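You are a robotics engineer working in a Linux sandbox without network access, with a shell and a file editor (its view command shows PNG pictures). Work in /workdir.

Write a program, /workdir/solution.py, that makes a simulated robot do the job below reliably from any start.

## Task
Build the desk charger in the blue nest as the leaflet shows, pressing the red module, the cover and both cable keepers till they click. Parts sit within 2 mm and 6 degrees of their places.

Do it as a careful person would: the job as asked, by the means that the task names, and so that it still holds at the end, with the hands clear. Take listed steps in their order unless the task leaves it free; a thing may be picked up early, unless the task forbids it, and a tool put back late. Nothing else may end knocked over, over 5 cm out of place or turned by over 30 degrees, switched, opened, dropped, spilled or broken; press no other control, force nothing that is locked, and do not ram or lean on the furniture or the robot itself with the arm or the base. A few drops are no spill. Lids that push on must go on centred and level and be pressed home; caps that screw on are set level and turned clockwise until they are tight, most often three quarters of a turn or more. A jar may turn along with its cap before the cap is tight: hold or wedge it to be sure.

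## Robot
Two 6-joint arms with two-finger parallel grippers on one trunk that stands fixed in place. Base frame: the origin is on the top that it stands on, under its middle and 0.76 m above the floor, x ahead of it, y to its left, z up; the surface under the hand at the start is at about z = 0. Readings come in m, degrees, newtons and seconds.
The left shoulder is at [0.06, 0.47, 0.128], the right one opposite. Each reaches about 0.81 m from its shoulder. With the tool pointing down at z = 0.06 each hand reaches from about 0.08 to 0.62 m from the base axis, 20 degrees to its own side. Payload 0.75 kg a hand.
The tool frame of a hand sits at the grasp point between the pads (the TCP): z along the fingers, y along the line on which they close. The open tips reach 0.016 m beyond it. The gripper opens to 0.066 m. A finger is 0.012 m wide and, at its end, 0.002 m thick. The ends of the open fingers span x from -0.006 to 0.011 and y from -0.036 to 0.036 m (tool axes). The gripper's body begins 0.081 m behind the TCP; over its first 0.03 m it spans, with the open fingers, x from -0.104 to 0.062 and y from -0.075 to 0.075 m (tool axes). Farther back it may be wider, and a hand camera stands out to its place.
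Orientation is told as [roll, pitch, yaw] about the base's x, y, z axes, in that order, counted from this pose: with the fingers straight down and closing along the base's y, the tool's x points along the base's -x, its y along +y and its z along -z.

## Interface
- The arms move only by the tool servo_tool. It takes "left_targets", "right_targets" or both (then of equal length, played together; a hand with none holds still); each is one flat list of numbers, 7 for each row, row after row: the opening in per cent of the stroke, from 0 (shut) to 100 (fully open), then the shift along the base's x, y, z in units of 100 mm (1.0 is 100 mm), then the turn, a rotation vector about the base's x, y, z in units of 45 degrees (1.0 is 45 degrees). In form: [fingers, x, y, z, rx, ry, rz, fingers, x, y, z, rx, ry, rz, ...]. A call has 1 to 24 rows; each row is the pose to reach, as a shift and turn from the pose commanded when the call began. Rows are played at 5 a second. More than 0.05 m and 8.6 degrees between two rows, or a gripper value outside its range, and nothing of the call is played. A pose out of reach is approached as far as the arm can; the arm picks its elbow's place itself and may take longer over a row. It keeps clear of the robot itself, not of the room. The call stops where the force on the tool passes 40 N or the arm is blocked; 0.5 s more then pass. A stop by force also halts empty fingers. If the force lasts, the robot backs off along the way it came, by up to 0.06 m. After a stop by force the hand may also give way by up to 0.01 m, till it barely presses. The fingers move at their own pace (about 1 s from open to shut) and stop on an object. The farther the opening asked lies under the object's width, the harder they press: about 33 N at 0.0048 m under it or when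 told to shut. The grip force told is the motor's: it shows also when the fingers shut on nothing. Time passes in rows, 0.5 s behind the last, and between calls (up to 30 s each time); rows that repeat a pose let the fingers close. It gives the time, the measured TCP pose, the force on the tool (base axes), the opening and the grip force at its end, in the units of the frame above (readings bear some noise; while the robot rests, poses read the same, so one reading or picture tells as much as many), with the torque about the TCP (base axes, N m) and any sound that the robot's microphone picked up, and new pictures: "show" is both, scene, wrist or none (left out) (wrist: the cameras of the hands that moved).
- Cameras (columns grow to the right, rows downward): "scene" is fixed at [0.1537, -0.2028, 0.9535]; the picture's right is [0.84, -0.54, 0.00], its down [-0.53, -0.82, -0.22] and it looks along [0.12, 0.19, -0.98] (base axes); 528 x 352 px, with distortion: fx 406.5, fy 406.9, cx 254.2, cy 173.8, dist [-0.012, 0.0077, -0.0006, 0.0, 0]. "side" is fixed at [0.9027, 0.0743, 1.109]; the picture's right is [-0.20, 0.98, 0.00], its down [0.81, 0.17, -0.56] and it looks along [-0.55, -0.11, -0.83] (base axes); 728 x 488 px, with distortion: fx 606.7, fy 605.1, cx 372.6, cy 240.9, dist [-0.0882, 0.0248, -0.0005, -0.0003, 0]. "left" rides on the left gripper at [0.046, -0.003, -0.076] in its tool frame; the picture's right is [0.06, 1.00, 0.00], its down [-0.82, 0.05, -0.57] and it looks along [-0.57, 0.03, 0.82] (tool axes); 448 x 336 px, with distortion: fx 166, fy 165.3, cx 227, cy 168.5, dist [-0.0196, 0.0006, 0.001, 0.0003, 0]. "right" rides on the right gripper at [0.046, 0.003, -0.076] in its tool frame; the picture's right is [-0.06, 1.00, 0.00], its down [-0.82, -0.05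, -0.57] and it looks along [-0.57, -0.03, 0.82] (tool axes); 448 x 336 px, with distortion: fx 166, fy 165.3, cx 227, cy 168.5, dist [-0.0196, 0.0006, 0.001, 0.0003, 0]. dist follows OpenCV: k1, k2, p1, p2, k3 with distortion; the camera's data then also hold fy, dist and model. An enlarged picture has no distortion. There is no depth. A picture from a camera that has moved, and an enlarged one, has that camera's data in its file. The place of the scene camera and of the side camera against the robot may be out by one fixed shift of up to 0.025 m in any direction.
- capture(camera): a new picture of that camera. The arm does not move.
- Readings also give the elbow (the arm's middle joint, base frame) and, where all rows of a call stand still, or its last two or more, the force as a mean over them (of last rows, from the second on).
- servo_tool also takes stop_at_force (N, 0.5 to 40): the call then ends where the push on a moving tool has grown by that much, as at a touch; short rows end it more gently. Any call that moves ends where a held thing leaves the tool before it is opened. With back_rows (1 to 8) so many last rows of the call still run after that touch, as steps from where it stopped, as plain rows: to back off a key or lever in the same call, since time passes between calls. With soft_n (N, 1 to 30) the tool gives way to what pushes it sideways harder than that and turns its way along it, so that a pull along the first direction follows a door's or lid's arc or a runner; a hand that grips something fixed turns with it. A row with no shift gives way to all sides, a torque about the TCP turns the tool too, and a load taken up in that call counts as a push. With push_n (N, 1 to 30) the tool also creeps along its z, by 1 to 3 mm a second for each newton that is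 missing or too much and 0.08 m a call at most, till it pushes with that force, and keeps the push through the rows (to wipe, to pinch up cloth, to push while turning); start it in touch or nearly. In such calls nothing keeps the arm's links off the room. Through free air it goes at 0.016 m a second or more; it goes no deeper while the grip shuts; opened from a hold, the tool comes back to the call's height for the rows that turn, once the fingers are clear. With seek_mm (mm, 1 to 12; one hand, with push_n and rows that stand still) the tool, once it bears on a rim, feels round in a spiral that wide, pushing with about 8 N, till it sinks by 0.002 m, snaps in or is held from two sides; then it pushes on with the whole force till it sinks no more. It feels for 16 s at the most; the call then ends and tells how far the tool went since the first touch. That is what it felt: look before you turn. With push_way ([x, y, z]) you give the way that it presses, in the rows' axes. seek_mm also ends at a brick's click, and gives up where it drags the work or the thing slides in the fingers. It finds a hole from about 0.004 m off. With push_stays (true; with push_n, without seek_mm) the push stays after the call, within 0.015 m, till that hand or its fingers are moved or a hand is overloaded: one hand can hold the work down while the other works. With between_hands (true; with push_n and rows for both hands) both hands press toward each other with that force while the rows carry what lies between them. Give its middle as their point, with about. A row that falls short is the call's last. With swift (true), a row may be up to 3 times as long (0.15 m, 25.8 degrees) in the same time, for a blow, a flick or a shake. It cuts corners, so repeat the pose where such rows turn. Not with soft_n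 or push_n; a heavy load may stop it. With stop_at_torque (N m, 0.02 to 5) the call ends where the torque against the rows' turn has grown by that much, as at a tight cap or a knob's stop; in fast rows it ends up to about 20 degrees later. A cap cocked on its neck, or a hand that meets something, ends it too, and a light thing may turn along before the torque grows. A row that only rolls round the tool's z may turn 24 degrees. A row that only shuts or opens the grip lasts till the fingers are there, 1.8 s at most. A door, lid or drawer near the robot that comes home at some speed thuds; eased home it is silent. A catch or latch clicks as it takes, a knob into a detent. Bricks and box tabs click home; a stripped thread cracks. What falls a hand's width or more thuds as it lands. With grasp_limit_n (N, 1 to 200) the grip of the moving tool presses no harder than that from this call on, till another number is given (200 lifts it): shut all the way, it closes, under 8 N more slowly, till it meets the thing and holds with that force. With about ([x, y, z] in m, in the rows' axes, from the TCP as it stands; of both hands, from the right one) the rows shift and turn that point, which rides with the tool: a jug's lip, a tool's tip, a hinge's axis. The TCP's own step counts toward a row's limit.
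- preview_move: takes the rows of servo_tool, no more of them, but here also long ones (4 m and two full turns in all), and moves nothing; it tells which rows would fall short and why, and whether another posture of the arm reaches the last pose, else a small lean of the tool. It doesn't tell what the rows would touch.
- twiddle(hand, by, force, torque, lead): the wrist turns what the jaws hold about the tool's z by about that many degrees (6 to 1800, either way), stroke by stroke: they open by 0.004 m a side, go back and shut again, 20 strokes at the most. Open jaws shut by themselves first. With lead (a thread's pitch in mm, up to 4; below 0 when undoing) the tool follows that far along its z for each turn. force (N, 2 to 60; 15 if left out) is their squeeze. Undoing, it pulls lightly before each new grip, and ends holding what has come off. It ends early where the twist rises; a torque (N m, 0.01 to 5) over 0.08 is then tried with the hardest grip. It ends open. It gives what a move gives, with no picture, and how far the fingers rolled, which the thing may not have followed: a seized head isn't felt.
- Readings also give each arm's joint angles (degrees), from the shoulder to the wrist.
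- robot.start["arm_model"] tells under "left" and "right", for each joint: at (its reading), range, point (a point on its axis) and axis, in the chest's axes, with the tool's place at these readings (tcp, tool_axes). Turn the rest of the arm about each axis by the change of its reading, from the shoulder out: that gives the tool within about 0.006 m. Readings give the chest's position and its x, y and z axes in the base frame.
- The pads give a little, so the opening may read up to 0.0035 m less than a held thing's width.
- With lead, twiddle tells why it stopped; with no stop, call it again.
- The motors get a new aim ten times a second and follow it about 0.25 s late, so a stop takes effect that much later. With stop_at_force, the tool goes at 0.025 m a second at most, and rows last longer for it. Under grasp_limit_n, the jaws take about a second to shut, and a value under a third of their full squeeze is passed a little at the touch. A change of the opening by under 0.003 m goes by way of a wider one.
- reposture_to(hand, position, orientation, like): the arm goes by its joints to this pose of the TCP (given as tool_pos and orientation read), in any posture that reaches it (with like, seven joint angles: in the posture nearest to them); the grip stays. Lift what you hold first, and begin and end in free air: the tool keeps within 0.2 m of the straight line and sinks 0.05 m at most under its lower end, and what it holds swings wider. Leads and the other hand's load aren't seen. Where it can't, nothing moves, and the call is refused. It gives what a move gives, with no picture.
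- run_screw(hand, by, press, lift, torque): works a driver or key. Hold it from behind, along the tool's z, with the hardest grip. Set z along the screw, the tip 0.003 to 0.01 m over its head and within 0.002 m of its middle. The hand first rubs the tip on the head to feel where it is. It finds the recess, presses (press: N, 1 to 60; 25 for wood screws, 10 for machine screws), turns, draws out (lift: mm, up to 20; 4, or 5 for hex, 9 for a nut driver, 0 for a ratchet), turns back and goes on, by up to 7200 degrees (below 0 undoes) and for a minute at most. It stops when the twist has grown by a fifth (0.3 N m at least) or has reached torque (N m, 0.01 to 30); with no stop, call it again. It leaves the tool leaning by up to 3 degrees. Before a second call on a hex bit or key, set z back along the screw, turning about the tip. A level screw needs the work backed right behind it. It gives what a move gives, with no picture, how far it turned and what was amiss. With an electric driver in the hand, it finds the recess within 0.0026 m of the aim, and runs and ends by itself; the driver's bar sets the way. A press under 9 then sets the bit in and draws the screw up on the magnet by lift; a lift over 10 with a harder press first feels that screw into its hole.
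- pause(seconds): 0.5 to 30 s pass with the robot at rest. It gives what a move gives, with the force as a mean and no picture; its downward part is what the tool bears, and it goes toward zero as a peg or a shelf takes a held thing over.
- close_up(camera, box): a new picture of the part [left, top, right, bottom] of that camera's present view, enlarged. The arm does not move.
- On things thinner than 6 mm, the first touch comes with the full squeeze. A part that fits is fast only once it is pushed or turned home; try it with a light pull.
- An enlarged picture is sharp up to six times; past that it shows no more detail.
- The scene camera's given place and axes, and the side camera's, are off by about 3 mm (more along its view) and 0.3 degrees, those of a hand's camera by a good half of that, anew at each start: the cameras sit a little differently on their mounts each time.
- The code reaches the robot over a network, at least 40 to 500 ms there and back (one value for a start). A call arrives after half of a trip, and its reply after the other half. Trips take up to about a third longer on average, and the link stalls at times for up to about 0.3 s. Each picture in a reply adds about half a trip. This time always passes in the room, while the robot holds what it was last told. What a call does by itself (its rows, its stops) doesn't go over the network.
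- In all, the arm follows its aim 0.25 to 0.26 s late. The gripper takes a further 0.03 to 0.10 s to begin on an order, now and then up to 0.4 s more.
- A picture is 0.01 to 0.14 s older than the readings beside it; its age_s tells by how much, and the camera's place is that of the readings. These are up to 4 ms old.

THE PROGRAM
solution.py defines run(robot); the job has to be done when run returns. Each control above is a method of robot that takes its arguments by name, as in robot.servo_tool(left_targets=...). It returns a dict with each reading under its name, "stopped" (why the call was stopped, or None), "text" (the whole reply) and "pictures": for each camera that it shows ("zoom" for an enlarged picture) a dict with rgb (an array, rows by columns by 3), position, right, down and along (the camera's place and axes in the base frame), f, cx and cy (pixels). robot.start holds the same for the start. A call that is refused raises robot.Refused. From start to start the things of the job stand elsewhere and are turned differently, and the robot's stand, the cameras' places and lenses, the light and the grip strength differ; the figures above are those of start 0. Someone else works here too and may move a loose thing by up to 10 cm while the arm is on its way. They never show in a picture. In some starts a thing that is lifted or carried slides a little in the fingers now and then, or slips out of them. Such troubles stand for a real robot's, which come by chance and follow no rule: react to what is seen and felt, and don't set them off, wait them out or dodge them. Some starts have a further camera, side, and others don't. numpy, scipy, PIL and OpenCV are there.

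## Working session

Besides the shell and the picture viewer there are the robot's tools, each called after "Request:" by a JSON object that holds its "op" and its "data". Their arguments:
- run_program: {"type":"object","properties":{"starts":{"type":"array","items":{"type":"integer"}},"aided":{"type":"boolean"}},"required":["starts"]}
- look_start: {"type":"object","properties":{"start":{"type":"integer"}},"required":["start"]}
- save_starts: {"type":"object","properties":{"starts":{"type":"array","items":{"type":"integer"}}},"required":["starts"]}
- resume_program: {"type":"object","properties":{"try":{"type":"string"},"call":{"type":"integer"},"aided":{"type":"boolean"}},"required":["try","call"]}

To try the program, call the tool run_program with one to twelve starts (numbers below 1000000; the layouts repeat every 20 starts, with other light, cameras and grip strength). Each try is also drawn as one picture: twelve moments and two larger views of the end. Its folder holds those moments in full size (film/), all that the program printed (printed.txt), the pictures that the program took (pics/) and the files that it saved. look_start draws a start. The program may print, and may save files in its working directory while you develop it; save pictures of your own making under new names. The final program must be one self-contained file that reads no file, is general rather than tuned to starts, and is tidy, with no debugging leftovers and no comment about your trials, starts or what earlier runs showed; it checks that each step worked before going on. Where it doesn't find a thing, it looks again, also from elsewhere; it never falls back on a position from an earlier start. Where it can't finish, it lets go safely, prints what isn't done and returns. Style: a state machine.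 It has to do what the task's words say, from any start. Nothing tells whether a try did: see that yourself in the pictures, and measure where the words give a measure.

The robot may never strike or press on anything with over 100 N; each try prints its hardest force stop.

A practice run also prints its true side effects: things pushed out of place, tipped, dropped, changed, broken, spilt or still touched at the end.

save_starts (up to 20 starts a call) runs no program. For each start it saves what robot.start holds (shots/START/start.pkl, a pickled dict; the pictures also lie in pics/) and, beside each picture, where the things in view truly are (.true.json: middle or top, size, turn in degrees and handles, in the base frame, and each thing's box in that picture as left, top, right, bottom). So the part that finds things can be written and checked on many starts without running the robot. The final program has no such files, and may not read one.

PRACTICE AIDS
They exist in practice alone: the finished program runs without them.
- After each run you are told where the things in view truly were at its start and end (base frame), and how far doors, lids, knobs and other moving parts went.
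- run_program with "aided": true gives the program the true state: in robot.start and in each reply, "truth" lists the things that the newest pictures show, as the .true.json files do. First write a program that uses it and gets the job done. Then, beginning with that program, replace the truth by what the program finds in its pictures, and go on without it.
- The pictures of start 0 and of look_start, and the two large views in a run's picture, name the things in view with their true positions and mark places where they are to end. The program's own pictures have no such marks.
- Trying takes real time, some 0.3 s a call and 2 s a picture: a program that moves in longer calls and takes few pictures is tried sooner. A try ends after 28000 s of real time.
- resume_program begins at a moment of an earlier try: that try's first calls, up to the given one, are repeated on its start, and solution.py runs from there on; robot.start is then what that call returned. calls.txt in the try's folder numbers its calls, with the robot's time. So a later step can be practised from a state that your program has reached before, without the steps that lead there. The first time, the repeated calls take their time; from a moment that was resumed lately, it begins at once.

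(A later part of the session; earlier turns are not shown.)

```bash
cd /workdir; cat src/k_job.py
```

```text
# ---------------------------------------------------------------- the job

class Pecks:
    """Chooses where to try a hole next, from where the part has landed in vain."""

    GRID = np.stack(np.mgrid[-3:3.01:0.15, -3:3.01:0.15], -1)

    def __init__(self):
        self.odds, self.count = np.exp(-np.linalg.norm(self.GRID, axis=2) / 0.45), 0
        self.drift = np.zeros(2)

    def wish(self):
        """The spot, from the believed seat, where the hole most likely is."""
        chance = cv2.GaussianBlur(self.odds, (0, 0), 3)
        return self.GRID[np.unravel_index(chance.argmax(), chance.shape)]

    def aim(self):
        """Where to aim, given how the arm has drifted on its way down."""
        return np.r_[self.wish() - self.drift, 0]

    def missed(self, landing):
        """Takes in that the part did not go home where it landed."""
        self.count += 1
        self.drift += np.clip(landing[:2] - self.wish(), -2, 2) / min(self.count + 1, 4)
        self.odds *= 1 - 0.8 * np.exp(-(np.abs(self.GRID - landing[:2]).max(2) / 0.55) ** 4)


class Job:
    """The state machine. Each state is a method that returns the next one.

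    At first:        withdraw > survey
    For each step:   find > choose > pick > carry > align > insert > check > accept
    At the end:      inspect > finish > report
    Not in sight:    find > search > find
    For a new grasp: carry > put_down > find
    No click yet:    check > press > accept
    After Trouble:   recover > review > inspect > find, or after too much of it give_up > finish
    """

    SQUEEZE, MOST_TROUBLES, MOST_PICKS = 28, 10, 14

    def __init__(self, robot):
        self.bench = Bench(robot)
        self.part = self.plan = self.origin = self.pecks = None
        self.troubles, self.picks = collections.Counter(), collections.Counter()
        self.spoilt, self.clicked, self.looks, self.shaken = [], set(), 0, False
        self.hints = {}  # for a part: how far from its believed place it may lie, and the trust in its believed turn
        self.state = self.withdraw

    def run(self):
        """Goes from state to state; a fit that breaks down on a picture counts as trouble too."""
        while self.state:
            try:
                self.state = self.state()
            except (Trouble, ValueError, IndexError, cv2.error) as trouble:
                print(f'{self.step.name}: {trouble}')
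                self.troubles[self.step.name] += 1
                self.state = self.after_trouble()

    def after_trouble(self):
        """The state that follows when the present one has failed."""
        if self.state in (self.give_up, self.finish):
            return self.report
        if self.troubles[self.step.name] > self.MOST_TROUBLES:
            return self.give_up
        return self.state if self.state in (self.withdraw, self.survey) else self.recover

    @property
    def left(self):
        """The steps that are not done."""
        return [step for step in STEPS if step.name not in self.bench.fitted]

    @property
    def step(self):
        return (self.left or STEPS[-1:])[0]

    def base(self, step):
        return self.bench.fitted.get(step.base, self.bench.nest)

    def seats(self, step, ways_round=NEST.twins):
        """The poses in which a step's part is in its place; in the nest it may go either way round."""
        base = self.base(step)
        return [base.pose @ twin @ step.seat for twin in (ways_round if base.kind is NEST else [np.eye(4)])]

    def seat(self, step=None, part=None):
        """The part's seat, turned as near to the part as it may be."""
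        step, part = step or self.step, part or self.part
        T = self.plan.goal if part.holder and self.plan.final else part.pose
        return min((twin_near(step.kind, seat, T) for seat in self.seats(step)), key=lambda seat: angle(seat @ inv(T)))

    def misfit(self, step=None, part=None):
        """The step from the seat to the part, in the seat's axes."""
        part = part or self.part
        seat, middle = self.seat(step, part), shift(*part.kind.model.middle)
        return both(seat).T @ gap(part.pose @ middle, seat @ middle)

    def sits(self, step=None, part=None, high=0.0):
        """Whether the part is believed to be in its seat, or at most that much over it."""
        part = part or self.part
        misfit = self.misfit(step, part) / (2 if part in self.clicked else 1)
        misfit[2] -= np.clip(misfit[2], 0, high)
        return np.linalg.norm(misfit[:3]) < 1.8 and np.linalg.norm(misfit[3:5 if part.kind is GUIDE else 6]) < 5.5

    def strays(self):
        """The parts of later steps that have come to lie on the work."""
        return [part for part in self.bench.loose() if part.kind is not self.step.kind and self.bench.over_nest(part)
                and not any(self.sits(step, part, step.proud) for step in self.left if step.kind is part.kind)]

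    def tool_for(self, T):
        """The tool's pose that puts the held part at T."""
        return T @ inv(self.part.local)

    def withdraw(self):
        """Takes both arms out of the fixed cameras' view."""
        for arm in self.bench.arms:
            arm.anchor()
            if abs(arm.joints[0]) < 140:
                arm.follow([arm.joints - (0, 4, 0, 0, 0, 0), arm.folded(max(abs(arm.joints[0]), 50)), arm.folded(150)])
        return self.survey

    def survey(self):
        """Finds the tray, the nest and the parts with a fixed camera."""
        bench = self.bench
        camera = bench.overheads[self.troubles[self.step.name] % len(bench.overheads)]
        view = camera.panorama(bench.robot, WORK_AREA, 1.5)
        bench.find_fixture(view, bench.tray)
        view = bench.balance(view)
        bench.find_fixture(view, bench.nest)
        bench.use(bench.nearest_arm(bench.nest.middle))
        bench.scan(view)
        return self.find

    def find(self):
        """Measures the next part with the hand's camera, or first one that is in its way."""
        bench, step = self.bench, self.step
        rivals = self.strays() or [part for part in bench.loose() if part.kind is step.kind]
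        if not rivals:
            return self.search
        self.part = part = self.part if self.part in rivals else rivals[0]
        place = part.middle
        bench.use(bench.nearest_arm(place))
        if not bench.locate(part, place, *self.hints.pop(part, (14, 0.0))):
            part.local = shift(*(place - part.middle)) @ part.local
            bench.refute(part)
            return self.search if part.kind is step.kind else self.find
        if part.kind is not step.kind:
            return self.choose if part in self.strays() else self.find
        self.looks = 0
        if self.sits(high=step.proud):
            return self.press if step.press and part not in self.clicked else self.accept
        return self.choose

    def search(self):
        """Looks for the next part once more: twice from above, in each half of the nest, then from other places."""
        bench, number = self.bench, self.looks
        self.looks += 1
        if number in (2, 3):
            part = next(part for part in bench.missing if part.kind is self.step.kind)
            half = apply(bench.nest.pose, 35 * SIDES[number - 2] * X)
            bench.enter(part, part.kind.resting(np.eye(3), half, NEST_FLOOR), bench.nest)
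            self.part, self.hints[part] = part, (48, 0.0)
            return self.find
        view = bench.overview(max(number - 3, 0))
        if view is None:
            self.looks = 0
            self.troubles[self.step.name] += 4
            raise Trouble('it is nowhere to be seen')
        if view.source is bench.overheads[0]:
            bench.find_nest(view, 160)
        bench.scan(view, self.step.kind)
        return self.find

    def choose(self):
        """Chooses the arm, the grasp and the goal. A grasp that has failed is shunned, as is one stop after another."""
        bench, part, step = self.bench, self.part, self.step

        def penalties(arm, tools):
            cost = np.full(len(tools), 0.0 if arm is bench.arm else 0.4)
            for tool in self.spoilt:
                cost += 1.5 * (np.linalg.norm(tools[:, :3, :3] - tool[:3, :3], axis=(1, 2)) < 0.5)
            return cost

        self.picks[step.name] += 1
        if self.picks[step.name] > self.MOST_PICKS:
            return self.give_up
        room, astray = bench.room(part), part.kind is not step.kind
        toll = 1.5 + 0.75 * max(self.picks[step.name] - 2, 0)
        if astray:
            seats = table_stops(room, part.kind, [part.middle])
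        else:
            seats = self.seats(step, self.handy_ways_round() if step.kind is HOUSING else None)
        for _ in range(4):  # a flat part may lie in one of the tray's shallow pockets
            for spare in (PICK_SPARE, 3.5):
                self.plan = plan_transfer(bench.arms, part.kind, part.pose, seats, room, spare, penalties, toll)
                if self.plan:
                    self.plan = self.plan._replace(final=self.plan.final and not astray)
                    bench.use(self.plan.arm)
                    return self.pick
            room.lower(1.2)
        raise Trouble('there is no way to take hold of it')

    def handy_ways_round(self):
        """The ways round in the nest that leave the hand most room to bring the module in."""
        bench, costs = self.bench, []
        module = next((part for part in bench.loose() if part.kind is MODULE), None)
        if module is None:
            return NEST.twins
        for twin in NEST.twins:
            built = {'nest': Thing(NEST, bench.nest.pose @ twin)}
            for step in itertools.takewhile(lambda step: step.kind is not MODULE, STEPS):
                built[step.name] = Thing(step.kind, built[step.base].pose @ step.seat)
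            gone = [thing.kind for thing in built.values()] + [MODULE]
            things = [*built.values()] + [part for part in bench.loose() if part.kind not in gone]
            seats = [built[step.base].pose @ step.seat for step in STEPS if step.kind is MODULE]
            plan = plan_transfer(bench.arms, MODULE, module.pose, seats, Room(bench.tray, things, bench.clutter))
            costs.append(plan.cost if plan else np.inf)
        return [twin for twin, cost in zip(NEST.twins, costs) if cost <= min(costs) + 0.1]

    def pick(self):
        """Takes hold of the part, lifts it and measures how it sits in the fingers."""
        bench, part, plan = self.bench, self.part, self.plan
        arm, size = bench.arm, part.kind.model.size

        def above(height):
            tool = part.pose @ plan.grip
            return shift(*unit(Z - tool[2, 1] * tool[:3, 1]) * height) @ tool

        arm.opening = min(plan.width + plan.spare, Arm.STROKE)
        self.spoilt.append(above(0))
        bench.go(above(32))
        if not bench.track(bench.picture(part.middle, 1.1 * size + 12), part, sliding(2, 3), 0.4 * part.kind.contrast):
            raise Trouble('it is no longer where it was seen')
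        self.origin = part.pose
        if bench.over_nest(part):
            self.origin = part.kind.resting(part.pose[:3, :3], free_spots(bench.room(), part.kind, [part.middle])[0], 0)
        for height, stride, tolerance in ((16, 5, (1.5, 1.5, 3)), (0, 3, (1.2, 1.2, 0.7))):
            arm.glide(above(height), stride)
            arm.settle(above(height), tolerance, 3)
            if np.linalg.norm(gap(above(height), arm.pose)[:3]) > 4.5:
                raise Trouble('something is in the way of the fingers')
        arm.grip(0, grasp_limit_n=self.SQUEEZE)
        if not -4 < arm.width - plan.width < 2.5:
            if arm.width < 1.5:
                bench.refute(part)
            arm.grip(plan.width + plan.spare)
            raise Trouble('the fingers did not close on it as planned')
        bench.belief.hand(part, arm)
        self.clicked.discard(part)
        self.centre_in_pads(np.array([0.4, 2, 0.3, 4, 1.5, 4]))
        arm.glide(raised(arm.pose, 12), 4, free=False)
        arm.glide(raised(arm.pose, 22))
        self.check_hold(bench.picture(part.middle, 1.1 * size + 10))
        self.spoilt.pop()
        return self.carry

    def centre_in_pads(self, slack):
        """Takes in that the pads have moved the part by about the slack, and hold it square between them."""
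        part, belief = self.part, self.bench.belief
        belief.loosen([part], slack)
        closing = part.local[:3, :3] @ self.plan.grip[:3, 1]
        grip = self.plan.grip[:3, 3] + self.plan.grip[:3, :3] @ TIP
        R = aligning(closing, Y) @ part.local[:3, :3]
        square = pose(R, apply(part.local, grip) * (1, 0, 1) - R @ grip)
        tool = Thing(None, np.eye(4), part.holder)
        belief.assume(part, tool, part.holder.pose @ square, (ANY, 0.25, ANY, 1.5, ANY, 1.0))

    def holding(self):
        return bool(self.part and self.part.holder) and self.bench.arm.width > self.plan.width - 5

    def check_hold(self, view):
        """Makes sure that the part is still held, and measures where."""
        if not self.holding():
            raise Trouble('it has slipped out of the fingers')
        view = view.brightened() if self.part.kind.contrast < 1 else view
        if not self.bench.track(view, self.part, np.array([2, 0.2, 3.5, 1.2, 3, 1.2]), need=0.35):
            raise Trouble('it is not in the fingers as it should be')

    def hover(self):
        """How high over its seat the part is brought; a large one has to clear what lies beside the nest."""
        return max(self.step.sink + 26, (64 - self.seat()[2, 3]) * (self.step.kind in SHELLS))

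    def carry(self):
        """Brings the part over its goal."""
        self.pecks = Pecks()
        over = raised(self.seat(), self.hover()) if self.plan.final else raised(self.plan.goal, 26)
        self.bench.go(self.tool_for(over))
        return self.align if self.plan.final else self.put_down

    def put_down(self):
        """Sets the part on the table, to be taken up anew."""
        bench, part, goal = self.bench, self.part, self.plan.goal
        try:
            self.check_hold(bench.picture(part.middle, 1.1 * part.kind.model.size + 10))
        except Trouble:
            if not self.holding():
                raise
        bench.arm.glide(self.tool_for(raised(goal, 4)), 5, free=False)
        bench.arm.glide(self.tool_for(raised(goal, -1)), 1.5, free=False)
        self.let_go(PICK_SPARE)
        self.hints[part] = 18, 0.17
        if self.shaken:
            return self.review
        self.spoilt = []
        return self.find

    def let_go(self, spare):
        """Stops pushing, opens the fingers by the spare and lifts the hand."""
        bench, arm = self.bench, self.bench.arm
        bench.belief.hand(self.part, None)
        arm.relax()
        arm.grip(self.plan.width + min(spare, self.plan.spare))
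        arm.glide(raised(arm.pose, 12), 3, free=False)
        arm.glide(raised(arm.pose, 16))

    def look_at_seat(self, margin):
        """Measures the held part and the work in one picture, and tells if the work was seen."""
        model, seat = self.part.kind.model, self.seat()
        between = (self.part.middle + apply(seat, model.middle)) / 2
        view = self.bench.picture(between, max(0.9 * model.size, 45) + margin)
        self.check_hold(view)
        return self.bench.track_work(view)

    def align(self):
        """Brings the part close over its seat. A large one hides that, so it is first held to either side."""
        arm, sink, large, seen = self.bench.arm, self.step.sink, self.step.kind in SHELLS, False
        for aside in (0, 50, -50) if large else (0,):
            over = self.tool_for(self.seat() @ shift(0, aside, self.hover()))
            if np.linalg.norm(gap(over, arm.pose)[:3]) > 8 and np.isfinite(arm.strain(over)):
                arm.glide(over, 15)
            seen |= self.look_at_seat(85)
        if seen:
            if large:
                arm.glide(self.tool_for(raised(self.seat(), self.hover() - 6)), 10)
            arm.glide(self.tool_for(raised(self.seat(), sink + 4)), 5)
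            if self.look_at_seat(40) or large:
                return self.insert
        raise Trouble('its place is not where it was')

    def insert(self):
        """Lowers the part once, and pushes it home if it goes in."""
        bench, step, arm, pecks = self.bench, self.step, self.bench.arm, self.pecks
        clicks = bench.robot.clicks

        def over_seat(height):
            return self.tool_for(self.seat() @ shift(*pecks.aim() + height * Z))

        arm.glide(over_seat(step.sink + 2.5), 2, free=False)
        arm.settle(over_seat(step.sink + 2.5), (0.6, 0.6, 1.5), 1)
        arm.glide(over_seat(step.sink - 3.5), 1, free=False)
        if step.kind is COVER:
            self.rub(clicks)
        if not self.holding():
            raise Trouble('it has slipped out of the fingers')
        landing = self.misfit()
        if landing[2] > step.sink + 12:
            self.spoilt.append(self.origin @ self.plan.grip)
            raise Trouble('it cannot be brought down to its place')
        entered = landing[2] < step.sink - 1.2 or bench.robot.clicks > clicks
        if entered:
            arm.glide(self.tool_for(raised(self.seat(), -1)), 1.5, free=False)
            for force in (3, 6) if step.press else (3,):
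                if bench.robot.clicks == clicks:
                    arm.bear_down(force)
        if step.press and bench.robot.clicks > clicks:
            self.let_go(SEAT_SPARE)
            if bench.robot.clicks > clicks:
                self.clicked.add(self.part)
            return self.check
        pecks.missed(landing)
        if entered or step.kind is COVER or pecks.count % 3 == 0:
            bench.belief.loosen([self.part], np.array([0.2, 0.1, 0.4, 0.5, 2.5, 0.5]), PAD)
            bench.shake_work()
            self.look_at_seat(40)
            misfit = self.misfit()
            if misfit[2] < (-1.8 if step.press else -4.5):
                raise Trouble('it has shifted in the fingers')
            if misfit[2] < max(step.proud / 2, step.sink - 5, 1.2) and np.linalg.norm(misfit[:2]) < 3:
                self.let_go(SEAT_SPARE)
                return self.check
            if entered:
                arm.glide(raised(arm.pose, max(step.sink + 2 - misfit[2], 2)), 2, free=False)
        if pecks.count >= 24:
            self.spoilt.append(self.origin @ self.plan.grip)
            raise Trouble('it does not go in')
        if pecks.count % 6:
            return self.insert
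        arm.glide(raised(arm.pose, 12), 3, free=False)
        return self.align

    def rub(self, clicks):
        """Works the cover to and fro on top of the blocks, so that its end walls drop into their grooves."""
        arm, wish, drift = self.bench.arm, self.pecks.wish(), np.zeros(2)
        phases = np.linspace(0, 2 * np.pi, 19)[1:]
        direction = Y if self.pecks.count % 2 else X
        for sweep in (0.7, -1.5, 1.5, -2.2):
            height = self.misfit()[2]
            if self.bench.robot.clicks > clicks or height < 0.5 or not self.holding():
                return
            middle = self.seat() @ shift(*wish - drift, height)
            way = [middle @ shift(*sweep * np.sin(a) * direction) @ turn(Z, 3 * np.sin(3 * a)) for a in phases]
            arm.follow(arm.aim(np.array([self.tool_for(T) for T in way])), free=False, force=5)
            drift += 0.6 * np.clip(self.misfit()[:2] - wish, -2, 2)

    def press(self):
        """Pushes the part with the shut fingers till it clicks."""
        bench, arm, part = self.bench, self.bench.arm, self.part
        self.picks[self.step.name] += 1
        point, clicks = apply(part.pose, self.step.press), bench.robot.clicks
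        heading, leans = np.degrees(np.arctan2(*(point - arm.shoulder)[1::-1])), np.repeat((0, 8, 16, 24), 2)
        R = np.array([rot(Z * heading) @ rot(Y * -lean) @ rot(Z * (yaw_of(part.pose) - heading + 90 + 180 * k)) @ DOWN
                      for k, lean in enumerate(leans)])
        tools = pose(R, point - R @ TIP)
        tool = tools[(arm.strain(tools) + (leans / 16) ** 2 + np.abs(arm.aim(tools) - arm.joints)[:, 5] / 400).argmin()]
        arm.opening = 0
        bench.go(raised(tool, 15))
        arm.glide(raised(tool, 3), 4)
        arm.settle(raised(tool, 3), (0.6, 0.6, 1.5), 2)
        arm.glide(raised(tool, -2), 1.5, free=False)
        for force in (5, 10, 16, 22, 28):
            if bench.robot.clicks > clicks or arm.bear_down(force):
                break
        arm.glide(raised(tool, 8), 3, free=False)
        if bench.robot.clicks > clicks:
            self.clicked.add(part)
        arm.opening = Arm.STROKE
        arm.glide(raised(tool, 30))
        self.measure()
        if not self.sits() or (part not in self.clicked and self.misfit()[2] > 0.7):
            return self.choose
        return self.accept

    def measure(self):
        """Measures the part against the work from two sides."""
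        bench, part, views, seen = self.bench, self.part, [], []
        bench.belief.loosen([part], spread(0.7, 1.5))
        bench.shake_work()
        size = part.kind.model.size
        for _ in range(2):
            views.append(bench.view_of(part.middle, 125 + 0.4 * size, max(size, 50) + 35, views))
            if not bench.track_work(views[-1]):
                raise Trouble('the work is not where it was')
            seen.append(bench.track(views[-1], part, spread(1.5, 4), need=0.35))
        if not any(seen):
            self.hints[part] = 45, 0.0
            raise Trouble('it is not where it was let go')

    def check(self):
        """Makes sure that the part sits in its place, and has clicked if it should."""
        step = self.step
        self.measure()
        if step.press and self.part not in self.clicked and self.sits(high=step.proud):
            return self.press
        if not self.sits():
            raise Trouble('it does not sit in its place')
        return self.accept

    def accept(self):
        """Counts the step as done. Before the cover hides the parts, and at the end, all are inspected."""
        bench, step = self.bench, self.step
        play = 0.5, 0.5, 0.3, 0.5, 0.5, 10 if step.kind is GUIDE else 1
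        bench.belief.assume(self.part, self.base(step), self.seat(), play)
        bench.mark_fitted(step, self.part)
        self.part, self.spoilt = None, []
        return self.inspect if self.step.kind is COVER or bench.built_on(step.name) or not self.left else self.find

    def inspect(self):
        """Makes sure that the fitted parts which can be seen still sit in their places."""
        bench, views, missed = self.bench, [], collections.Counter()
        shut = 'top cover' in bench.fitted
        doubtful = [step for step in STEPS if step.name in bench.fitted and (step.kind in (COVER, KEEPER) or not shut)]
        while doubtful and len(views) < 3:
            views.append(bench.view_of(bench.nest.middle + 20 * Z, 150, 140, views))
            for step in list(doubtful) if bench.track_work(views[-1]) else ():
                part = bench.fitted[step.name]
                if bench.showing(views[-1], part) > 1.5 * part.kind.model.size:
                    along = [bench.fitted[name] for name in bench.built_on(step.name)]
                    slack = spread(2.5, 2.5) if step.kind is HOUSING else spread(0.5, 1.5)
                    if bench.track(views[-1], part, slack, 0.3, along) and self.sits(step, part):
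                        doubtful.remove(step)
                    missed[step.name] += 1
        for step in [step for step in doubtful if missed[step.name] > 1][:1]:
            print(f'{step.name}: it may have come loose')
            self.troubles[step.name] += 1
            if self.troubles[step.name] <= 3:
                self.part = bench.mark_loose(step.name)
        return self.find if self.left else self.finish

    def recover(self):
        """Lifts the hand clear; what it still holds goes back to where it came from."""
        bench, arm, part = self.bench, self.bench.arm, self.part
        self.shaken = True
        if part and part.holder and not self.holding():
            bench.belief.hand(part, None)
            part.local = part.kind.resting(part.local[:3, :3], part.middle, float(bench.room(part).height(part.middle)))
            self.hints[part] = 45, 0.0
        if arm.pose[2, 3] < 110:
            arm.glide(raised(arm.pose, 30), 4, free=False)
        if not self.holding():
            return self.review
        if self.troubles[self.step.name] > 1:
            self.spoilt.append(self.origin @ self.plan.grip)
        self.plan = self.plan._replace(goal=self.origin, final=False)
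        return self.carry

    def review(self):
        """Finds the nest and the loose things anew."""
        bench = self.bench
        view = bench.overview(0)
        bench.find_nest(view, 160)
        bench.scan(view)
        bench.use(bench.nearest_arm(bench.nest.middle))
        bench.find_nest()
        self.shaken = False
        return self.inspect

    def give_up(self):
        """Puts back what the hand holds."""
        if self.holding():
            self.bench.go(self.tool_for(raised(self.origin, 25)))
            self.bench.arm.glide(self.tool_for(self.origin), 3, free=False)
            self.let_go(PICK_SPARE)
        return self.finish

    def finish(self):
        """Takes both hands clear of the work."""
        for arm in self.bench.arms:
            self.bench.park(arm)
        return self.report

    def report(self):
        """Tells what is not done."""
        done = [step for step in STEPS if step.name in self.bench.fitted]
        silent = [step for step in done if step.press and self.bench.fitted[step.name] not in self.clicked]
        for heading, steps in (('Not fitted', self.left), ('In place, but not heard to click', silent)):
            if steps:
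                print(f'{heading}: ' + ', '.join(step.name for step in steps))
        if not self.left and not silent:
            print('The charger is built.')


def run(robot):
    Job(robot).run()
```

```bash
cd /workdir; cat src/f_arm.py src/h_plan.py
```

```text
# ---------------------------------------------------------------- the arms

TIP = np.array([2.9, 0.0, 16.0])  # the middle between the fingertips, in the tool frame
PAD = TIP - 4 * Z  # the point about which a held part swivels


class Trouble(Exception):
    """Something did not go as planned."""


class Link:
    """The robot's controls, and a count of the clicks that it has heard, less the catches that popped open."""

    def __init__(self, robot):
        self.robot, self.start, self.clicks = robot, robot.start, 0

    def __call__(self, control, **arguments):
        try:
            reply = getattr(self.robot, control)(**arguments)
        except self.robot.Refused as refusal:
            raise Trouble(f'the robot refused a call ({refusal})') from refusal
        heard = str(reply.get('heard'))
        self.clicks += ('snap' in heard or 'click' in heard) - ('pop' in heard)
        return reply


class Arm:
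    """One arm: its kinematics, what is known of its errors, and its moves.

    The joints are the heading, the upper arm's lean, the elbow's bend, and the wrist's roll,
    pitch and roll. Goals are true poses of the tool.
    """

    UPPER, FORE, HAND, STROKE = 305.94, 300.0, 199.7, 66.0
    LOW, HIGH = np.array([-155, -84, 19, -120, 15, -167]), np.array([155, 77, 158, 120, 120, 167])
    # The error of the readings: a fixed part for each joint, two sags, and a part that changes with posture.
    SPREAD = np.array([1.1, 0.8, 0.6, 3.0, 1.2, 3.0, 0.3, 0.3, 0.03, 0.04, 0.05, 0.1, 0.1, 0.12])
    PASSING = slice(8, 14)
    STIFFNESS = np.array([0.75, 4.6, 3.9, 0.4, 1.0, 0.2])  # N m per degree
    SAG = (0, -1.3, 0, 0, 0, 0), (0, 0, -0.6, 0, 0, 0)  # the lead that the shoulder's and the elbow's loads call for
    ROW_UNITS = 100, 100, 100, 45, 45, 45

    def __init__(self, robot, side):
        self.robot, self.side, self.sign = robot, side, 1 if side == 'right' else -1
        self.shoulder = np.array([60.0, -470.0 * self.sign, 128.1])
        self.error, self.slot, self.calibrated = np.zeros(14), None, False
        self.droop, self.friction = np.zeros(6), np.array([0.27, 0.7, 0.3, 0.1, 0.22, 0.27])
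        self.take(robot.start)
        self.command, self.adrift, self.opening, self.noted = self.reading, True, self.STROKE, self.joints
        picture = robot.start['pictures'][side]
        self.mount = inv(self.reading) @ camera_pose(picture)
        self.camera = Camera(side, picture, self.mount, self)

    def forward(self, q):
        """The tool's pose for these joint angles, or for each row of them."""
        q = np.moveaxis(np.asarray(q, float), -1, 0)
        waist = spin(Z, q[0])
        upper, fore = waist @ spin(Y, q[1]), waist @ spin(Y, q[1] + q[2])
        R = fore @ spin(Z, q[3]) @ spin(Y, q[4]) @ spin(Z, q[5])
        return pose(R, self.shoulder + upper[..., 2] * self.UPPER + fore[..., 2] * self.FORE + R[..., 2] * self.HAND)

    def inverse(self, T):
        """The joint angles for this pose of the tool, or for each of them."""
        upper, fore = self.UPPER, self.FORE
        x, y, z = np.moveaxis(T[..., :3, 3] - T[..., :3, 2] * self.HAND - self.shoulder, -1, 0)
        bend = np.arccos(np.clip((x * x + y * y + z * z - upper ** 2 - fore ** 2) / (2 * upper * fore), -1, 1))
        lean = np.arctan2(np.hypot(x, y), z) - np.arctan2(fore * np.sin(bend), upper + fore * np.cos(bend))
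        heading, lean, bend = np.degrees([np.arctan2(y, x), lean, bend])
        M = np.swapaxes(spin(Z, heading) @ spin(Y, lean + bend), -1, -2) @ T[..., :3, :3]
        wrist = (np.arctan2(M[..., 1, 2], M[..., 0, 2]), np.arccos(np.clip(M[..., 2, 2], -1, 1)),
                 np.arctan2(M[..., 2, 1], -M[..., 2, 0]))
        return np.stack([heading, lean, bend, *np.degrees(wrist)], -1)

    @staticmethod
    def loads(q):
        """How hard the arm's weight pulls on the shoulder and on the elbow, about 1 at full stretch."""
        upper, fore = np.sin(np.radians(q[..., 1])), np.sin(np.radians(q[..., 1] + q[..., 2]))
        return 0.65 * upper + 0.45 * fore, fore

    def terms(self, q):
        """The matrix that turns the error's parts into errors of the joints."""
        B = np.zeros(q.shape + (14,))
        B[..., :6] = B[..., self.PASSING] = np.eye(6)
        B[..., 1, 6], B[..., 2, 7] = self.loads(q)
        return B

    def true_pose(self, q):
        return self.forward(q + self.terms(q) @ self.error)

    @property
    def pose(self):
        return self.true_pose(self.joints)

    def aim(self, T):
        """The joint readings at which the tool truly has this pose."""
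        q = self.inverse(T)
        return q - self.terms(q) @ self.error

    def fingers(self):
        return [Thing(FINGERS[s], shift(0, s * self.width / 2, 0), self) for s in SIDES]

    def slope(self):
        """How the tool's pose depends on the error's parts."""
        q = self.joints + self.terms(self.joints) @ self.error
        here = self.forward(q)
        return np.array([gap(T, here) for T in self.forward(q + 0.01 * np.eye(6))]).T * 100 @ self.terms(q)

    def correct(self, step):
        self.error = self.error + step

    def strain(self, T):
        """A cost for coming near the joints' limits, or near the pole with the forearm; infinite if too near."""
        q, span = self.aim(T), (T[..., :3, 3] - T[..., :3, 2] * self.HAND - self.shoulder)[..., :2]
        share = np.clip(-span @ self.shoulder[:2] / (span * span).sum(-1), 0, 1)
        pole = np.linalg.norm(self.shoulder[:2] + share[..., None] * span, axis=-1, keepdims=True)
        room = np.concatenate([np.minimum(q - self.LOW, self.HIGH - q), pole - 50], -1)
        cost = (np.clip(1 - room / (10, 10, 22, 50, 12, 14, 35), 0, 1) ** 2).sum(-1)
        return np.where((room > 0).all(-1), cost, np.inf)

    def take(self, reply):
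        """Takes in the readings of a reply."""
        def value(name):
            return np.array(reply[f'{self.side}_{name}'], float)

        R = Rotation.from_euler('xyz', value('orientation'), degrees=True).as_matrix() @ DOWN
        self.reading = pose(R, value('tool_pos') * 1000)
        self.joints, self.posture = self.inverse(self.reading), value('joint angles')
        self.width = float(value('grip_width')) * 1000

    def offset(self, q):
        """By how much the command has to exceed the joint readings for the arm to stay there."""
        shoulder, elbow = map(np.multiply.outer, self.loads(q), self.SAG)
        return self.droop + shoulder + elbow

    def play(self, commands, **options):
        """Runs through commanded poses. Returns why it was stopped, or None."""
        for first in range(0, len(commands), 20):
            chunk = commands[first:first + 20]
            rows = [np.r_[100 * self.opening / self.STROKE, gap(T, self.command) / self.ROW_UNITS] for T in chunk]
            reply = self.robot('servo_tool', **{f'{self.side}_targets': np.ravel(rows).tolist()}, **options)
            self.take(reply)
            self.command = chunk[-1]
            if reply['stopped']:
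                self.command, self.adrift = self.reading, True
                return reply['stopped']
        return None

    @staticmethod
    def fits_row(A, B):
        return np.linalg.norm(A[:3, 3] - B[:3, 3]) < 42 and angle(A @ inv(B)) < 8

    def levers(self):
        """The levers, in m, by which the joints push the fingertips down."""
        heights = (self.forward(self.joints + np.vstack([np.zeros(6), np.eye(6)])) @ np.r_[TIP, 1])[:, 2]
        return np.degrees(heights[0] - heights[1:]) / 1000

    def follow(self, way, free=True, force=0):
        """Moves through joint readings, leading each joint by its friction, and learns from where it ends.

        free: nothing is to be touched. force: how hard the tool bears down meanwhile.
        """
        way = np.array(way)
        sense = np.clip(np.diff(way, axis=0, prepend=[self.joints]) / 0.02, -1, 1)
        if force:
            sense[:, 1] = 1
        leading = way + sense * self.friction
        aims = np.vstack([leading, leading[-1], way[-1]]) + self.offset(np.vstack([way, way[-1], way[-1]]))
        aims += force * self.levers() / self.STIFFNESS
        commands, last = [], self.inverse(self.command)
        for q in aims:
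            for count in itertools.count(1):
                poses = self.forward(np.linspace(last, q, count + 1))
                if all(map(self.fits_row, poses, poses[1:])):
                    break
            commands += list(poses[1:])
            last = q
        if self.play(commands) and free:
            raise Trouble(f'the {self.side} hand was stopped on its way')
        miss, height = way[-1] - self.joints, self.pose[2, 3]
        self.adrift |= free and np.abs(miss).max() > 1.5
        if free and not self.adrift and (height > 60 or height < self.true_pose(way[-1])[2, 3] + 4):
            miss = np.clip(miss, -0.5, 0.5)
            self.droop += 0.25 * miss
            self.friction = np.clip(self.friction + 0.08 * miss * sense[-1], 0.03, 1.2)

    def glide(self, goal, stride=8.0, free=True):
        """Moves the tool along a straight line, stride mm in each row."""
        start = self.pose
        step = gap(goal, start)
        count = int(max(np.linalg.norm(step[:3]) / stride, np.linalg.norm(step[3:]) / 5)) + 1
        self.follow(self.aim(np.array([nudged(start, step * k / count) for k in range(1, count + 1)])), free)

    def settle(self, goal, tolerance, tries=4):
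        """Nudges the tool till it is within the tolerances along the base's axes."""
        for _ in range(tries):
            if (np.abs(gap(goal, self.pose)[:3]) < tolerance).all():
                return
            self.glide(goal)

    def bear_down(self, force):
        """Pushes straight down; the arm has to be in touch, or nearly."""
        levers = self.levers()
        lead = force * levers / self.STIFFNESS + self.friction * np.clip(levers / 0.05, -1, 1)
        aims = np.linspace(self.inverse(self.command), self.joints + self.offset(self.joints) + lead, 5)[1:]
        return self.play(list(self.forward(aims)) + [self.forward(aims[-1])])

    def relax(self):
        """Stays where it is, without pushing."""
        self.follow([self.joints], free=False)

    def grip(self, opening, **options):
        self.opening = float(np.clip(opening, 0, self.STROKE))
        self.play([self.command] * 3, **options)

    def anchor(self):
        """Makes the commanded pose a known one again; the hand has to be in free air."""
        T = self.forward(self.joints + self.offset(self.joints))
        orientation = Rotation.from_matrix(T[:3, :3] @ DOWN).as_euler('xyz', degrees=True)
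        self.take(self.robot('reposture_to', hand=self.side, position=(T[:3, 3] / 1000).tolist(),
                             orientation=orientation.tolist(), like=self.posture.tolist()))
        self.command, self.adrift = T, False

    def folded(self, heading):
        """The joints with the hand drawn in, this far round from straight ahead towards the other arm."""
        R = rot(Z * heading * self.sign)
        return self.inverse(pose(R @ DOWN, R @ (200, 0, 0) + self.shoulder * (1, 1, 0) + (0, 0, 200)))


# ---------------------------------------------------------------- room to move

def rim(x, y, z, spacing):
    """Points round a level rectangle."""
    xs, ys = (np.linspace(a, b, int(abs(b - a) / spacing) + 2) for a, b in (x, y))
    return [(u, v, z) for u in xs for v in ys if u in x or v in y]


@functools.lru_cache(maxsize=None)
def finger_points(opening):
    """Points on both fingers' ends, in the tool frame."""
    points = []
    for back in (0, 2.5, 5, 8, 12, 17, 23, 30):
        x, y = (-2.2 - 0.367 * back, 7.9 + 0.192 * back), (0.1 * back, 1.7 + 0.442 * back)
        points += rim(x, y, 16 - back, 4 + 0.25 * back)
    points = np.array(points) + (0, opening / 2, 0)
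    return np.vstack([points, points * (1, -1, 1)]).astype(np.float32)


@functools.lru_cache(maxsize=None)
def body_points(opening):
    """Points on the fingers' roots, the gripper, its camera and the wrist."""
    half = opening / 2
    points = rim((-18, 16), (-half - 20, half + 20), -24, 14) + rim((-26, 22), (-half - 26, half + 26), -42, 14)
    points += rim((-34, 33), (-half - 28, half + 28), -62, 16) + rim((-22, 27), (-75, 75), -76, 16)
    points += rim((32, 62), (-24, 24), -68, 14) + rim((32, 64), (-24, 24), -92, 14)
    points += rim((-104, -30), (-25, 25), -91, 16) + rim((-116, 40), (-25, 25), -112, 24)
    points += rim((-116, 40), (-35, 35), -148, 24) + rim((-40, 40), (-40, 40), -220, 40)
    return np.array(points, np.float32)


def hand_points(opening):
    return np.vstack([finger_points(opening)[::3], body_points(opening)])


class Room:
    """How high the known things stand over each square millimetre of the table, and how high the clutter may."""

    CORNER, SHAPE = np.array([-150, -600]), (850, 1200)
    LEVELS = (0, TRAY_TOP, NEST_FLOOR + 7, NEST_FLOOR + 20, NEST_FLOOR + 36)

    def __init__(self, tray, things, clutter):
        self.heights = np.zeros(self.SHAPE, np.float32)
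        self.fill(apply(tray.pose, tray.kind.model.hull), TRAY_TOP)
        self.clutter = clutter.copy()
        for thing in things:
            self.draw(thing)
            if thing.kind is GUIDE and tilt_of(thing.pose) < 20:  # it tips at a touch, so the fingers keep off it
                cv2.circle(self.clutter, self.cells(thing.middle)[::-1].tolist(), 7, float(thing.middle[2] + 10), -1)
        self.far, self.side = apply(tray.pose, tray.kind.model.hull)[:, 0].max(), tray.middle[1]
        self.grown = {}

    def lower(self, depth):
        self.heights -= depth
        self.grown.clear()

    @classmethod
    def cells(cls, points):
        return np.clip((points[..., :2] - cls.CORNER).astype(np.int32), 0, np.array(cls.SHAPE, np.int32) - 1)

    def fill(self, points, height):
        cv2.fillConvexPoly(self.heights, cv2.convexHull(self.cells(points)[:, ::-1].copy()), height)

    def draw(self, thing):
        """Raises the heights to a thing's surface."""
        points = apply(thing.pose, np.vstack([thing.kind.model.skin, thing.kind.model.point]))
        cells = self.cells(points)
        low, high = cells.min(0), cells.max(0) + 1
        patch = np.zeros(high - low + 8, np.float32)
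        np.maximum.at(patch, tuple((cells - low + 4).T), points[:, 2].astype(np.float32))
        gaps = np.ones((1 + 2 * round(thing.kind.spacing * 1.4),) * 2)
        area = self.heights[low[0]:high[0], low[1]:high[1]]
        np.maximum(area, cv2.morphologyEx(patch, cv2.MORPH_CLOSE, gaps)[4:-4, 4:-4], out=area)

    def height(self, points, margin=0, wary=False):
        """The greatest height within the margin of each point; if wary, with the clutter."""
        if (margin, wary) not in self.grown:
            heights, disc = self.heights, cv2.getStructuringElement(cv2.MORPH_ELLIPSE, (2 * margin + 1,) * 2)
            if wary:
                heights = np.where(self.clutter > 0, np.maximum(heights, self.clutter), heights)
            self.grown[margin, wary] = cv2.dilate(heights, disc)
        cells = self.cells(points)
        return self.grown[margin, wary][cells[..., 0], cells[..., 1]]

    def floors(self, place, reach):
        """The levels on which a thing near the place may lie."""
        around = place[:2] + np.vstack([circle(0, 0, share * reach, 8) for share in (1, 0.6, 0.3)])
        return sorted({min(self.LEVELS, key=lambda level: abs(level - height)) for height in self.height(around)})

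    def buries(self, model, T):
        """Whether a thing in this pose would be sunk into what is there."""
        points = apply(T, model.skin[::3])
        return np.mean(points[:, 2] < self.height(points) - 5) > 0.12

    def bears(self, model, T):
        """Whether a thing could be at rest in this pose: neither buried nor hovering."""
        points = apply(T, model.skin[::3])
        over = points[:, 2] - self.height(points)
        lowest = points[:, 2] < points[:, 2].min() + 7
        return over.min() < 6 and np.mean(over[lowest] < 11) > 0.3 and not self.buries(model, T)

    def fence(self, points):
        """How far points are from the pole, from the leaflet behind the tray and from the feeder to its right."""
        x, y, z = np.moveaxis(points, -1, 0)
        pole = np.hypot(x, y) - 58
        leaflet = self.far + 54 + 0.48 * z - x
        feeder = np.maximum(y - self.side + 415, 340 - x)
        return np.minimum.reduce([pole, leaflet, feeder])

    def clearance(self, world, margin, wary=False):
        """For each row of points, how far its lowest is over what stands there."""
        return (world[..., 2] - self.height(world, margin, wary)).min(-1)

    def intrusion(self, world):
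        """For each row of points, the share that is where clutter may be."""
        return (world[..., 2] < self.height(world, 1, True)).mean(-1)

    def cost(self, tools, openings):
        """The cost of having the gripper at each of these poses, with each of the openings in turn."""
        body = placed(tools, body_points(max(openings)))
        known, wary = self.clearance(body, 5), self.clearance(body, 5, True)
        clear = (known > 4) & (self.fence(body).min(1) > 0)
        cost = np.where(clear, np.clip(1 - wary / 15, 0, 1) + 6 * (wary < 2), np.inf)
        cost += 200 * self.intrusion(body)
        for opening in openings:
            fit_so_far = np.flatnonzero(np.isfinite(cost))
            fingers = placed(tools[fit_so_far], finger_points(opening))
            known = self.clearance(fingers, 1)
            wary, roomy = self.clearance(fingers, 1, True), self.clearance(fingers, 3, True)
            clear = (known > 0.2) & (self.fence(fingers).min(1) > -5)
            extra = 0.3 * np.clip(1 - known / 3, 0, 1) + 0.4 * (roomy < 0) + np.clip(-wary, 0, 3) * 3
            cost[fit_so_far] += np.where(clear, (extra + 60 * self.intrusion(fingers)) / len(openings), np.inf)
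        return cost


def placed(poses, points):
    """The points as they lie for each pose."""
    poses = poses.astype(np.float32)
    return points @ np.swapaxes(poses[:, :3, :3], 1, 2) + poses[:, None, :3, 3]


def route(arm, goal, room, load=()):
    """Joint readings that lead to the goal's, well over all that is in the way; load is points on what is carried."""
    opening = round(max(arm.width, arm.opening))
    points = np.vstack([hand_points(opening), np.reshape(load, (-1, 3))]).astype(np.float32)
    between = [arm.folded(70)] if (abs(arm.joints[0]) > 110) != (abs(goal[0]) > 110) else []
    options = []
    for rises in sorted(itertools.product((0, 2, 4, 7, 10, 14, 20), repeat=2), key=sum):
        first, last = (q - (0, rise, 0, 0, 0, 0) for q, rise in zip((arm.joints, goal), rises))
        corners = [first, *between, last]
        fine = np.vstack([np.linspace(a, b, int(np.abs(b - a).max() / 1.5) + 2) for a, b in zip(corners, corners[1:])])
        world = placed(arm.true_pose(fine), points)
        fence, over = room.fence(world).min(1), room.clearance(world, 10, True)
        spare = min(over.min() - 16, fence.min() - min(fence[0] - 2, fence[-1] - 2, 10))
        options.append((spare, [first] * 3 * bool(rises[0]) + between + [last] * 3 * bool(rises[1]) + [goal]))
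        if spare >= 0:
            break
    return max(options, key=lambda option: option[0])[1]


# ---------------------------------------------------------------- choosing grasps

class Grasps:
    """The ways to hold one kind of thing: the tool's poses in its frame, the widths and the costs."""

    def __init__(self, kind):
        pad = np.array([(x, 0, z) for x in np.linspace(-1.7, 7.4, 10) for z in np.linspace(7.5, 15.5, 9)])
        at_tip = pad[:, 2] > 13
        poses, widths, areas, costs = [], [], [], []
        for axis, (low, high, patches, *risk) in kind.faces.items():
            closing, others = np.eye(3)[axis], np.delete(np.arange(3), axis)
            anchors = np.array(kind.anchors, float)
            anchors[:, axis] = (low + high) / 2
            aims = list(itertools.product(np.unique(anchors, axis=0), np.arange(-6, 6.1, 1.5), (-3, 0, 3)))
            for side, swing in itertools.product(SIDES, range(0, 360, 15)):
                approach = rot(closing * swing) @ np.eye(3)[others[1]]
                R = np.c_[np.cross(side * closing, approach), side * closing, approach]
                for anchor, along, across in aims:
                    T = pose(R, anchor + R @ ((across, 0, along) - TIP))
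                    u, v = apply(T, pad)[:, others].T
                    on = np.any([(u > u0) & (u < u1) & (v > v0) & (v < v1) for u0, u1, v0, v1 in patches], axis=0)
                    if on[at_tip].sum() >= 5:
                        off_centre = abs(across) + 6 - along + max(np.linalg.norm(anchor - anchors[0]) - 3, 0)
                        poses.append(T)
                        widths.append(high - low)
                        costs.append(0.05 * off_centre + sum(risk))
                        areas.append(on.sum() + on[at_tip].sum())
        area = np.array(areas) / max(areas)
        keep = area > 0.3
        self.poses, self.widths = np.array(poses)[keep], np.array(widths)[keep]
        self.costs = (4 * (1 - area) ** 2 + costs)[keep]
        self.kind = kind

    def costs_at(self, arm, T, room, spare, seated=False):
        """For each grasp, the cost of using it on the thing at T, and the tool's pose for that.

        spare: how much wider than the thing the fingers are to open there.
        seated: the thing is to be fitted there, so the hand's camera has to look down on it.
        """
        costs, tools = np.full(len(self.poses), np.inf), np.zeros_like(self.poses)
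        for twin in self.kind.twins:
            options = T @ twin @ self.poses
            lean = np.degrees(np.arccos(np.clip(-options[:, 2, 2], -1, 1)))
            slant = np.degrees(np.arccos(options[:, 2, :3] @ unit(arm.mount[:3, 3] - TIP)))
            cost = (lean / 45) ** 2 * (0.5 + 3 * seated) + seated * (np.maximum(slant - 35, 0) / 35) ** 2
            cost = np.where(lean < 62, cost, np.inf)
            upright = np.flatnonzero(np.isfinite(cost))
            cost[upright] += np.maximum(arm.strain(options[upright]), arm.strain(shift(0, 0, 25) @ options[upright]))
            for width in np.unique(self.widths):
                open_to = np.flatnonzero((cost < costs) & (self.widths == width))
                if len(open_to):
                    cost[open_to] += room.cost(options[open_to], (round(width), round(min(width + spare, Arm.STROKE))))
            better = cost < costs
            costs[better], tools[better] = cost[better], options[better]
        return costs, tools


@functools.lru_cache(maxsize=None)
def grasps_of(kind):
    return Grasps(kind)


PICK_SPARE, SEAT_SPARE = 9, 5

# One move of a part: grip is the tool's pose in the part's frame, width the part's between the fingers,
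# goal the part's pose at the end, and final whether that is its seat or a stop on the way.
Plan = collections.namedtuple('Plan', 'cost arm grip width spare goal final')


def free_spots(room, kind, near):
    """Places on the bare table where a part may be put down, if possible near the given ones."""
    grid = np.stack(np.mgrid[150:330:10, -260:261:10], -1).reshape(-1, 2)
    taken = ((room.heights > room.heights.min() + 1) | (room.clutter > 0)).astype(np.uint8)
    cells = room.cells(grid)
    space = cv2.distanceTransform(1 - taken, cv2.DIST_L2, 5)[cells[:, 0], cells[:, 1]] - kind.model.size / 2
    spots = []
    for wish in near:
        merit = np.minimum(space, 55) - 0.15 * np.linalg.norm(grid - wish[:2], axis=1) - 200 * (space < 8)
        if all(np.linalg.norm(grid[merit.argmax()] - spot) > 40 for spot in spots):
            spots.append(grid[merit.argmax()])
    return spots


def table_stops(room, kind, near):
    """Poses in which a part may be put down on the bare table."""
    return [kind.resting(R, spot, 0) for spot in free_spots(room, kind, [*near, np.array([240, 0])])
            for R in lying_ways(kind, 30, kind.stands)]


def plan_transfer(arms, kind, start, seats, room, spare=PICK_SPARE, penalties=lambda arm, tools: 0, toll=1.5):
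    """The cheapest next move of a part towards one of its seats, or None.

    Where no grasp suits both the start and a seat, the move is to a stop on the table, for a new grasp.
    penalties(arm, tools) adds to the cost of taking the part with the tool at these poses; toll is that of a stop.
    """
    grasps = grasps_of(kind)
    picks, onward = {}, {}
    for arm in arms:
        costs, tools = grasps.costs_at(arm, start, room, spare)
        picks[arm] = costs + grasps.costs + penalties(arm, tools), tools
        onward[arm] = [(*grasps.costs_at(arm, seat, room, min(spare, SEAT_SPARE), seated=True), True) for seat in seats]

    def cheapest():
        options = []
        for arm, (pick, tools) in picks.items():
            for costs, goals, final in onward[arm]:
                k = (pick + costs).argmin()
                options.append(Plan(pick[k] + costs[k], arm, inv(start) @ tools[k], grasps.widths[k], spare,
                                    goals[k] @ inv(tools[k]) @ start, final))
        return min(options, key=lambda plan: plan.cost)

    if cheapest().cost > 2.5:
        stops = table_stops(room, kind, [start[:3, 3], seats[0][:3, 3]])
        tables = {arm: [grasps.costs_at(arm, T, room, PICK_SPARE) for T in stops] for arm in arms}
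        handling = {arm: np.array([costs for costs, _ in tables[arm]]) for arm in arms}
        rest = {arm: np.min([costs for costs, _, _ in onward[arm]], axis=0) for arm in arms}
        for _ in range(3):
            from_stop = toll + np.min([(handling[arm] + grasps.costs + rest[arm]).min(1) for arm in arms], axis=0)
            rest = {arm: np.minimum(rest[arm], (handling[arm] + from_stop[:, None]).min(0)) for arm in arms}
        for arm in arms:
            onward[arm] += [(costs + later, goals, False) for (costs, goals), later in zip(tables[arm], from_stop)]
    plan = cheapest()
    return plan if np.isfinite(plan.cost) else None


def vantage(arm, point, distance, room, earlier):
    """A tool pose whose camera sees the point from that far, if possible from another side than the earlier rays."""
    heading = np.degrees(np.arctan2(*(point - arm.shoulder)[1::-1]))
    R = np.array([rot(Z * heading) @ rot(Y * -lean) @ rot(Z * roll) @ rot(Y * tip) @ DOWN
                  for lean in (0, 12, 24, 36, 48) for roll in range(-160, 161, 20) for tip in (-12, 0, 12)])
    sight = unit(np.array([-0.3, 0.0, 1.0]))
    tools = pose(R, point - R @ (arm.mount[:3, 3] + distance * sight))
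    rays = R @ sight
    slant = np.degrees(np.arccos(-rays[:, 2]))
    cost = arm.strain(tools) + ((slant - (26 if distance < 200 else 10)) / 20) ** 2
    cost += np.abs(arm.aim(tools) - arm.joints)[:, 3:].max(1) / 250
    for ray in earlier:
        cost += 3 * np.clip(1 - np.degrees(np.arccos(np.clip(rays @ ray, -1, 1))) / 42, 0, 1)
    lines = point - rays[:, None] * np.arange(22.0, 80, 4)[:, None]
    cost += 2 * (room.clearance(lines, 4, True) < 4)
    hand = placed(tools, hand_points(round(Arm.STROKE)))
    cost[(room.clearance(hand, 8, True) < 12) | (room.fence(hand).min(1) < 7)] = np.inf
    return tools[cost.argmin()] if np.isfinite(cost.min()) else None
```

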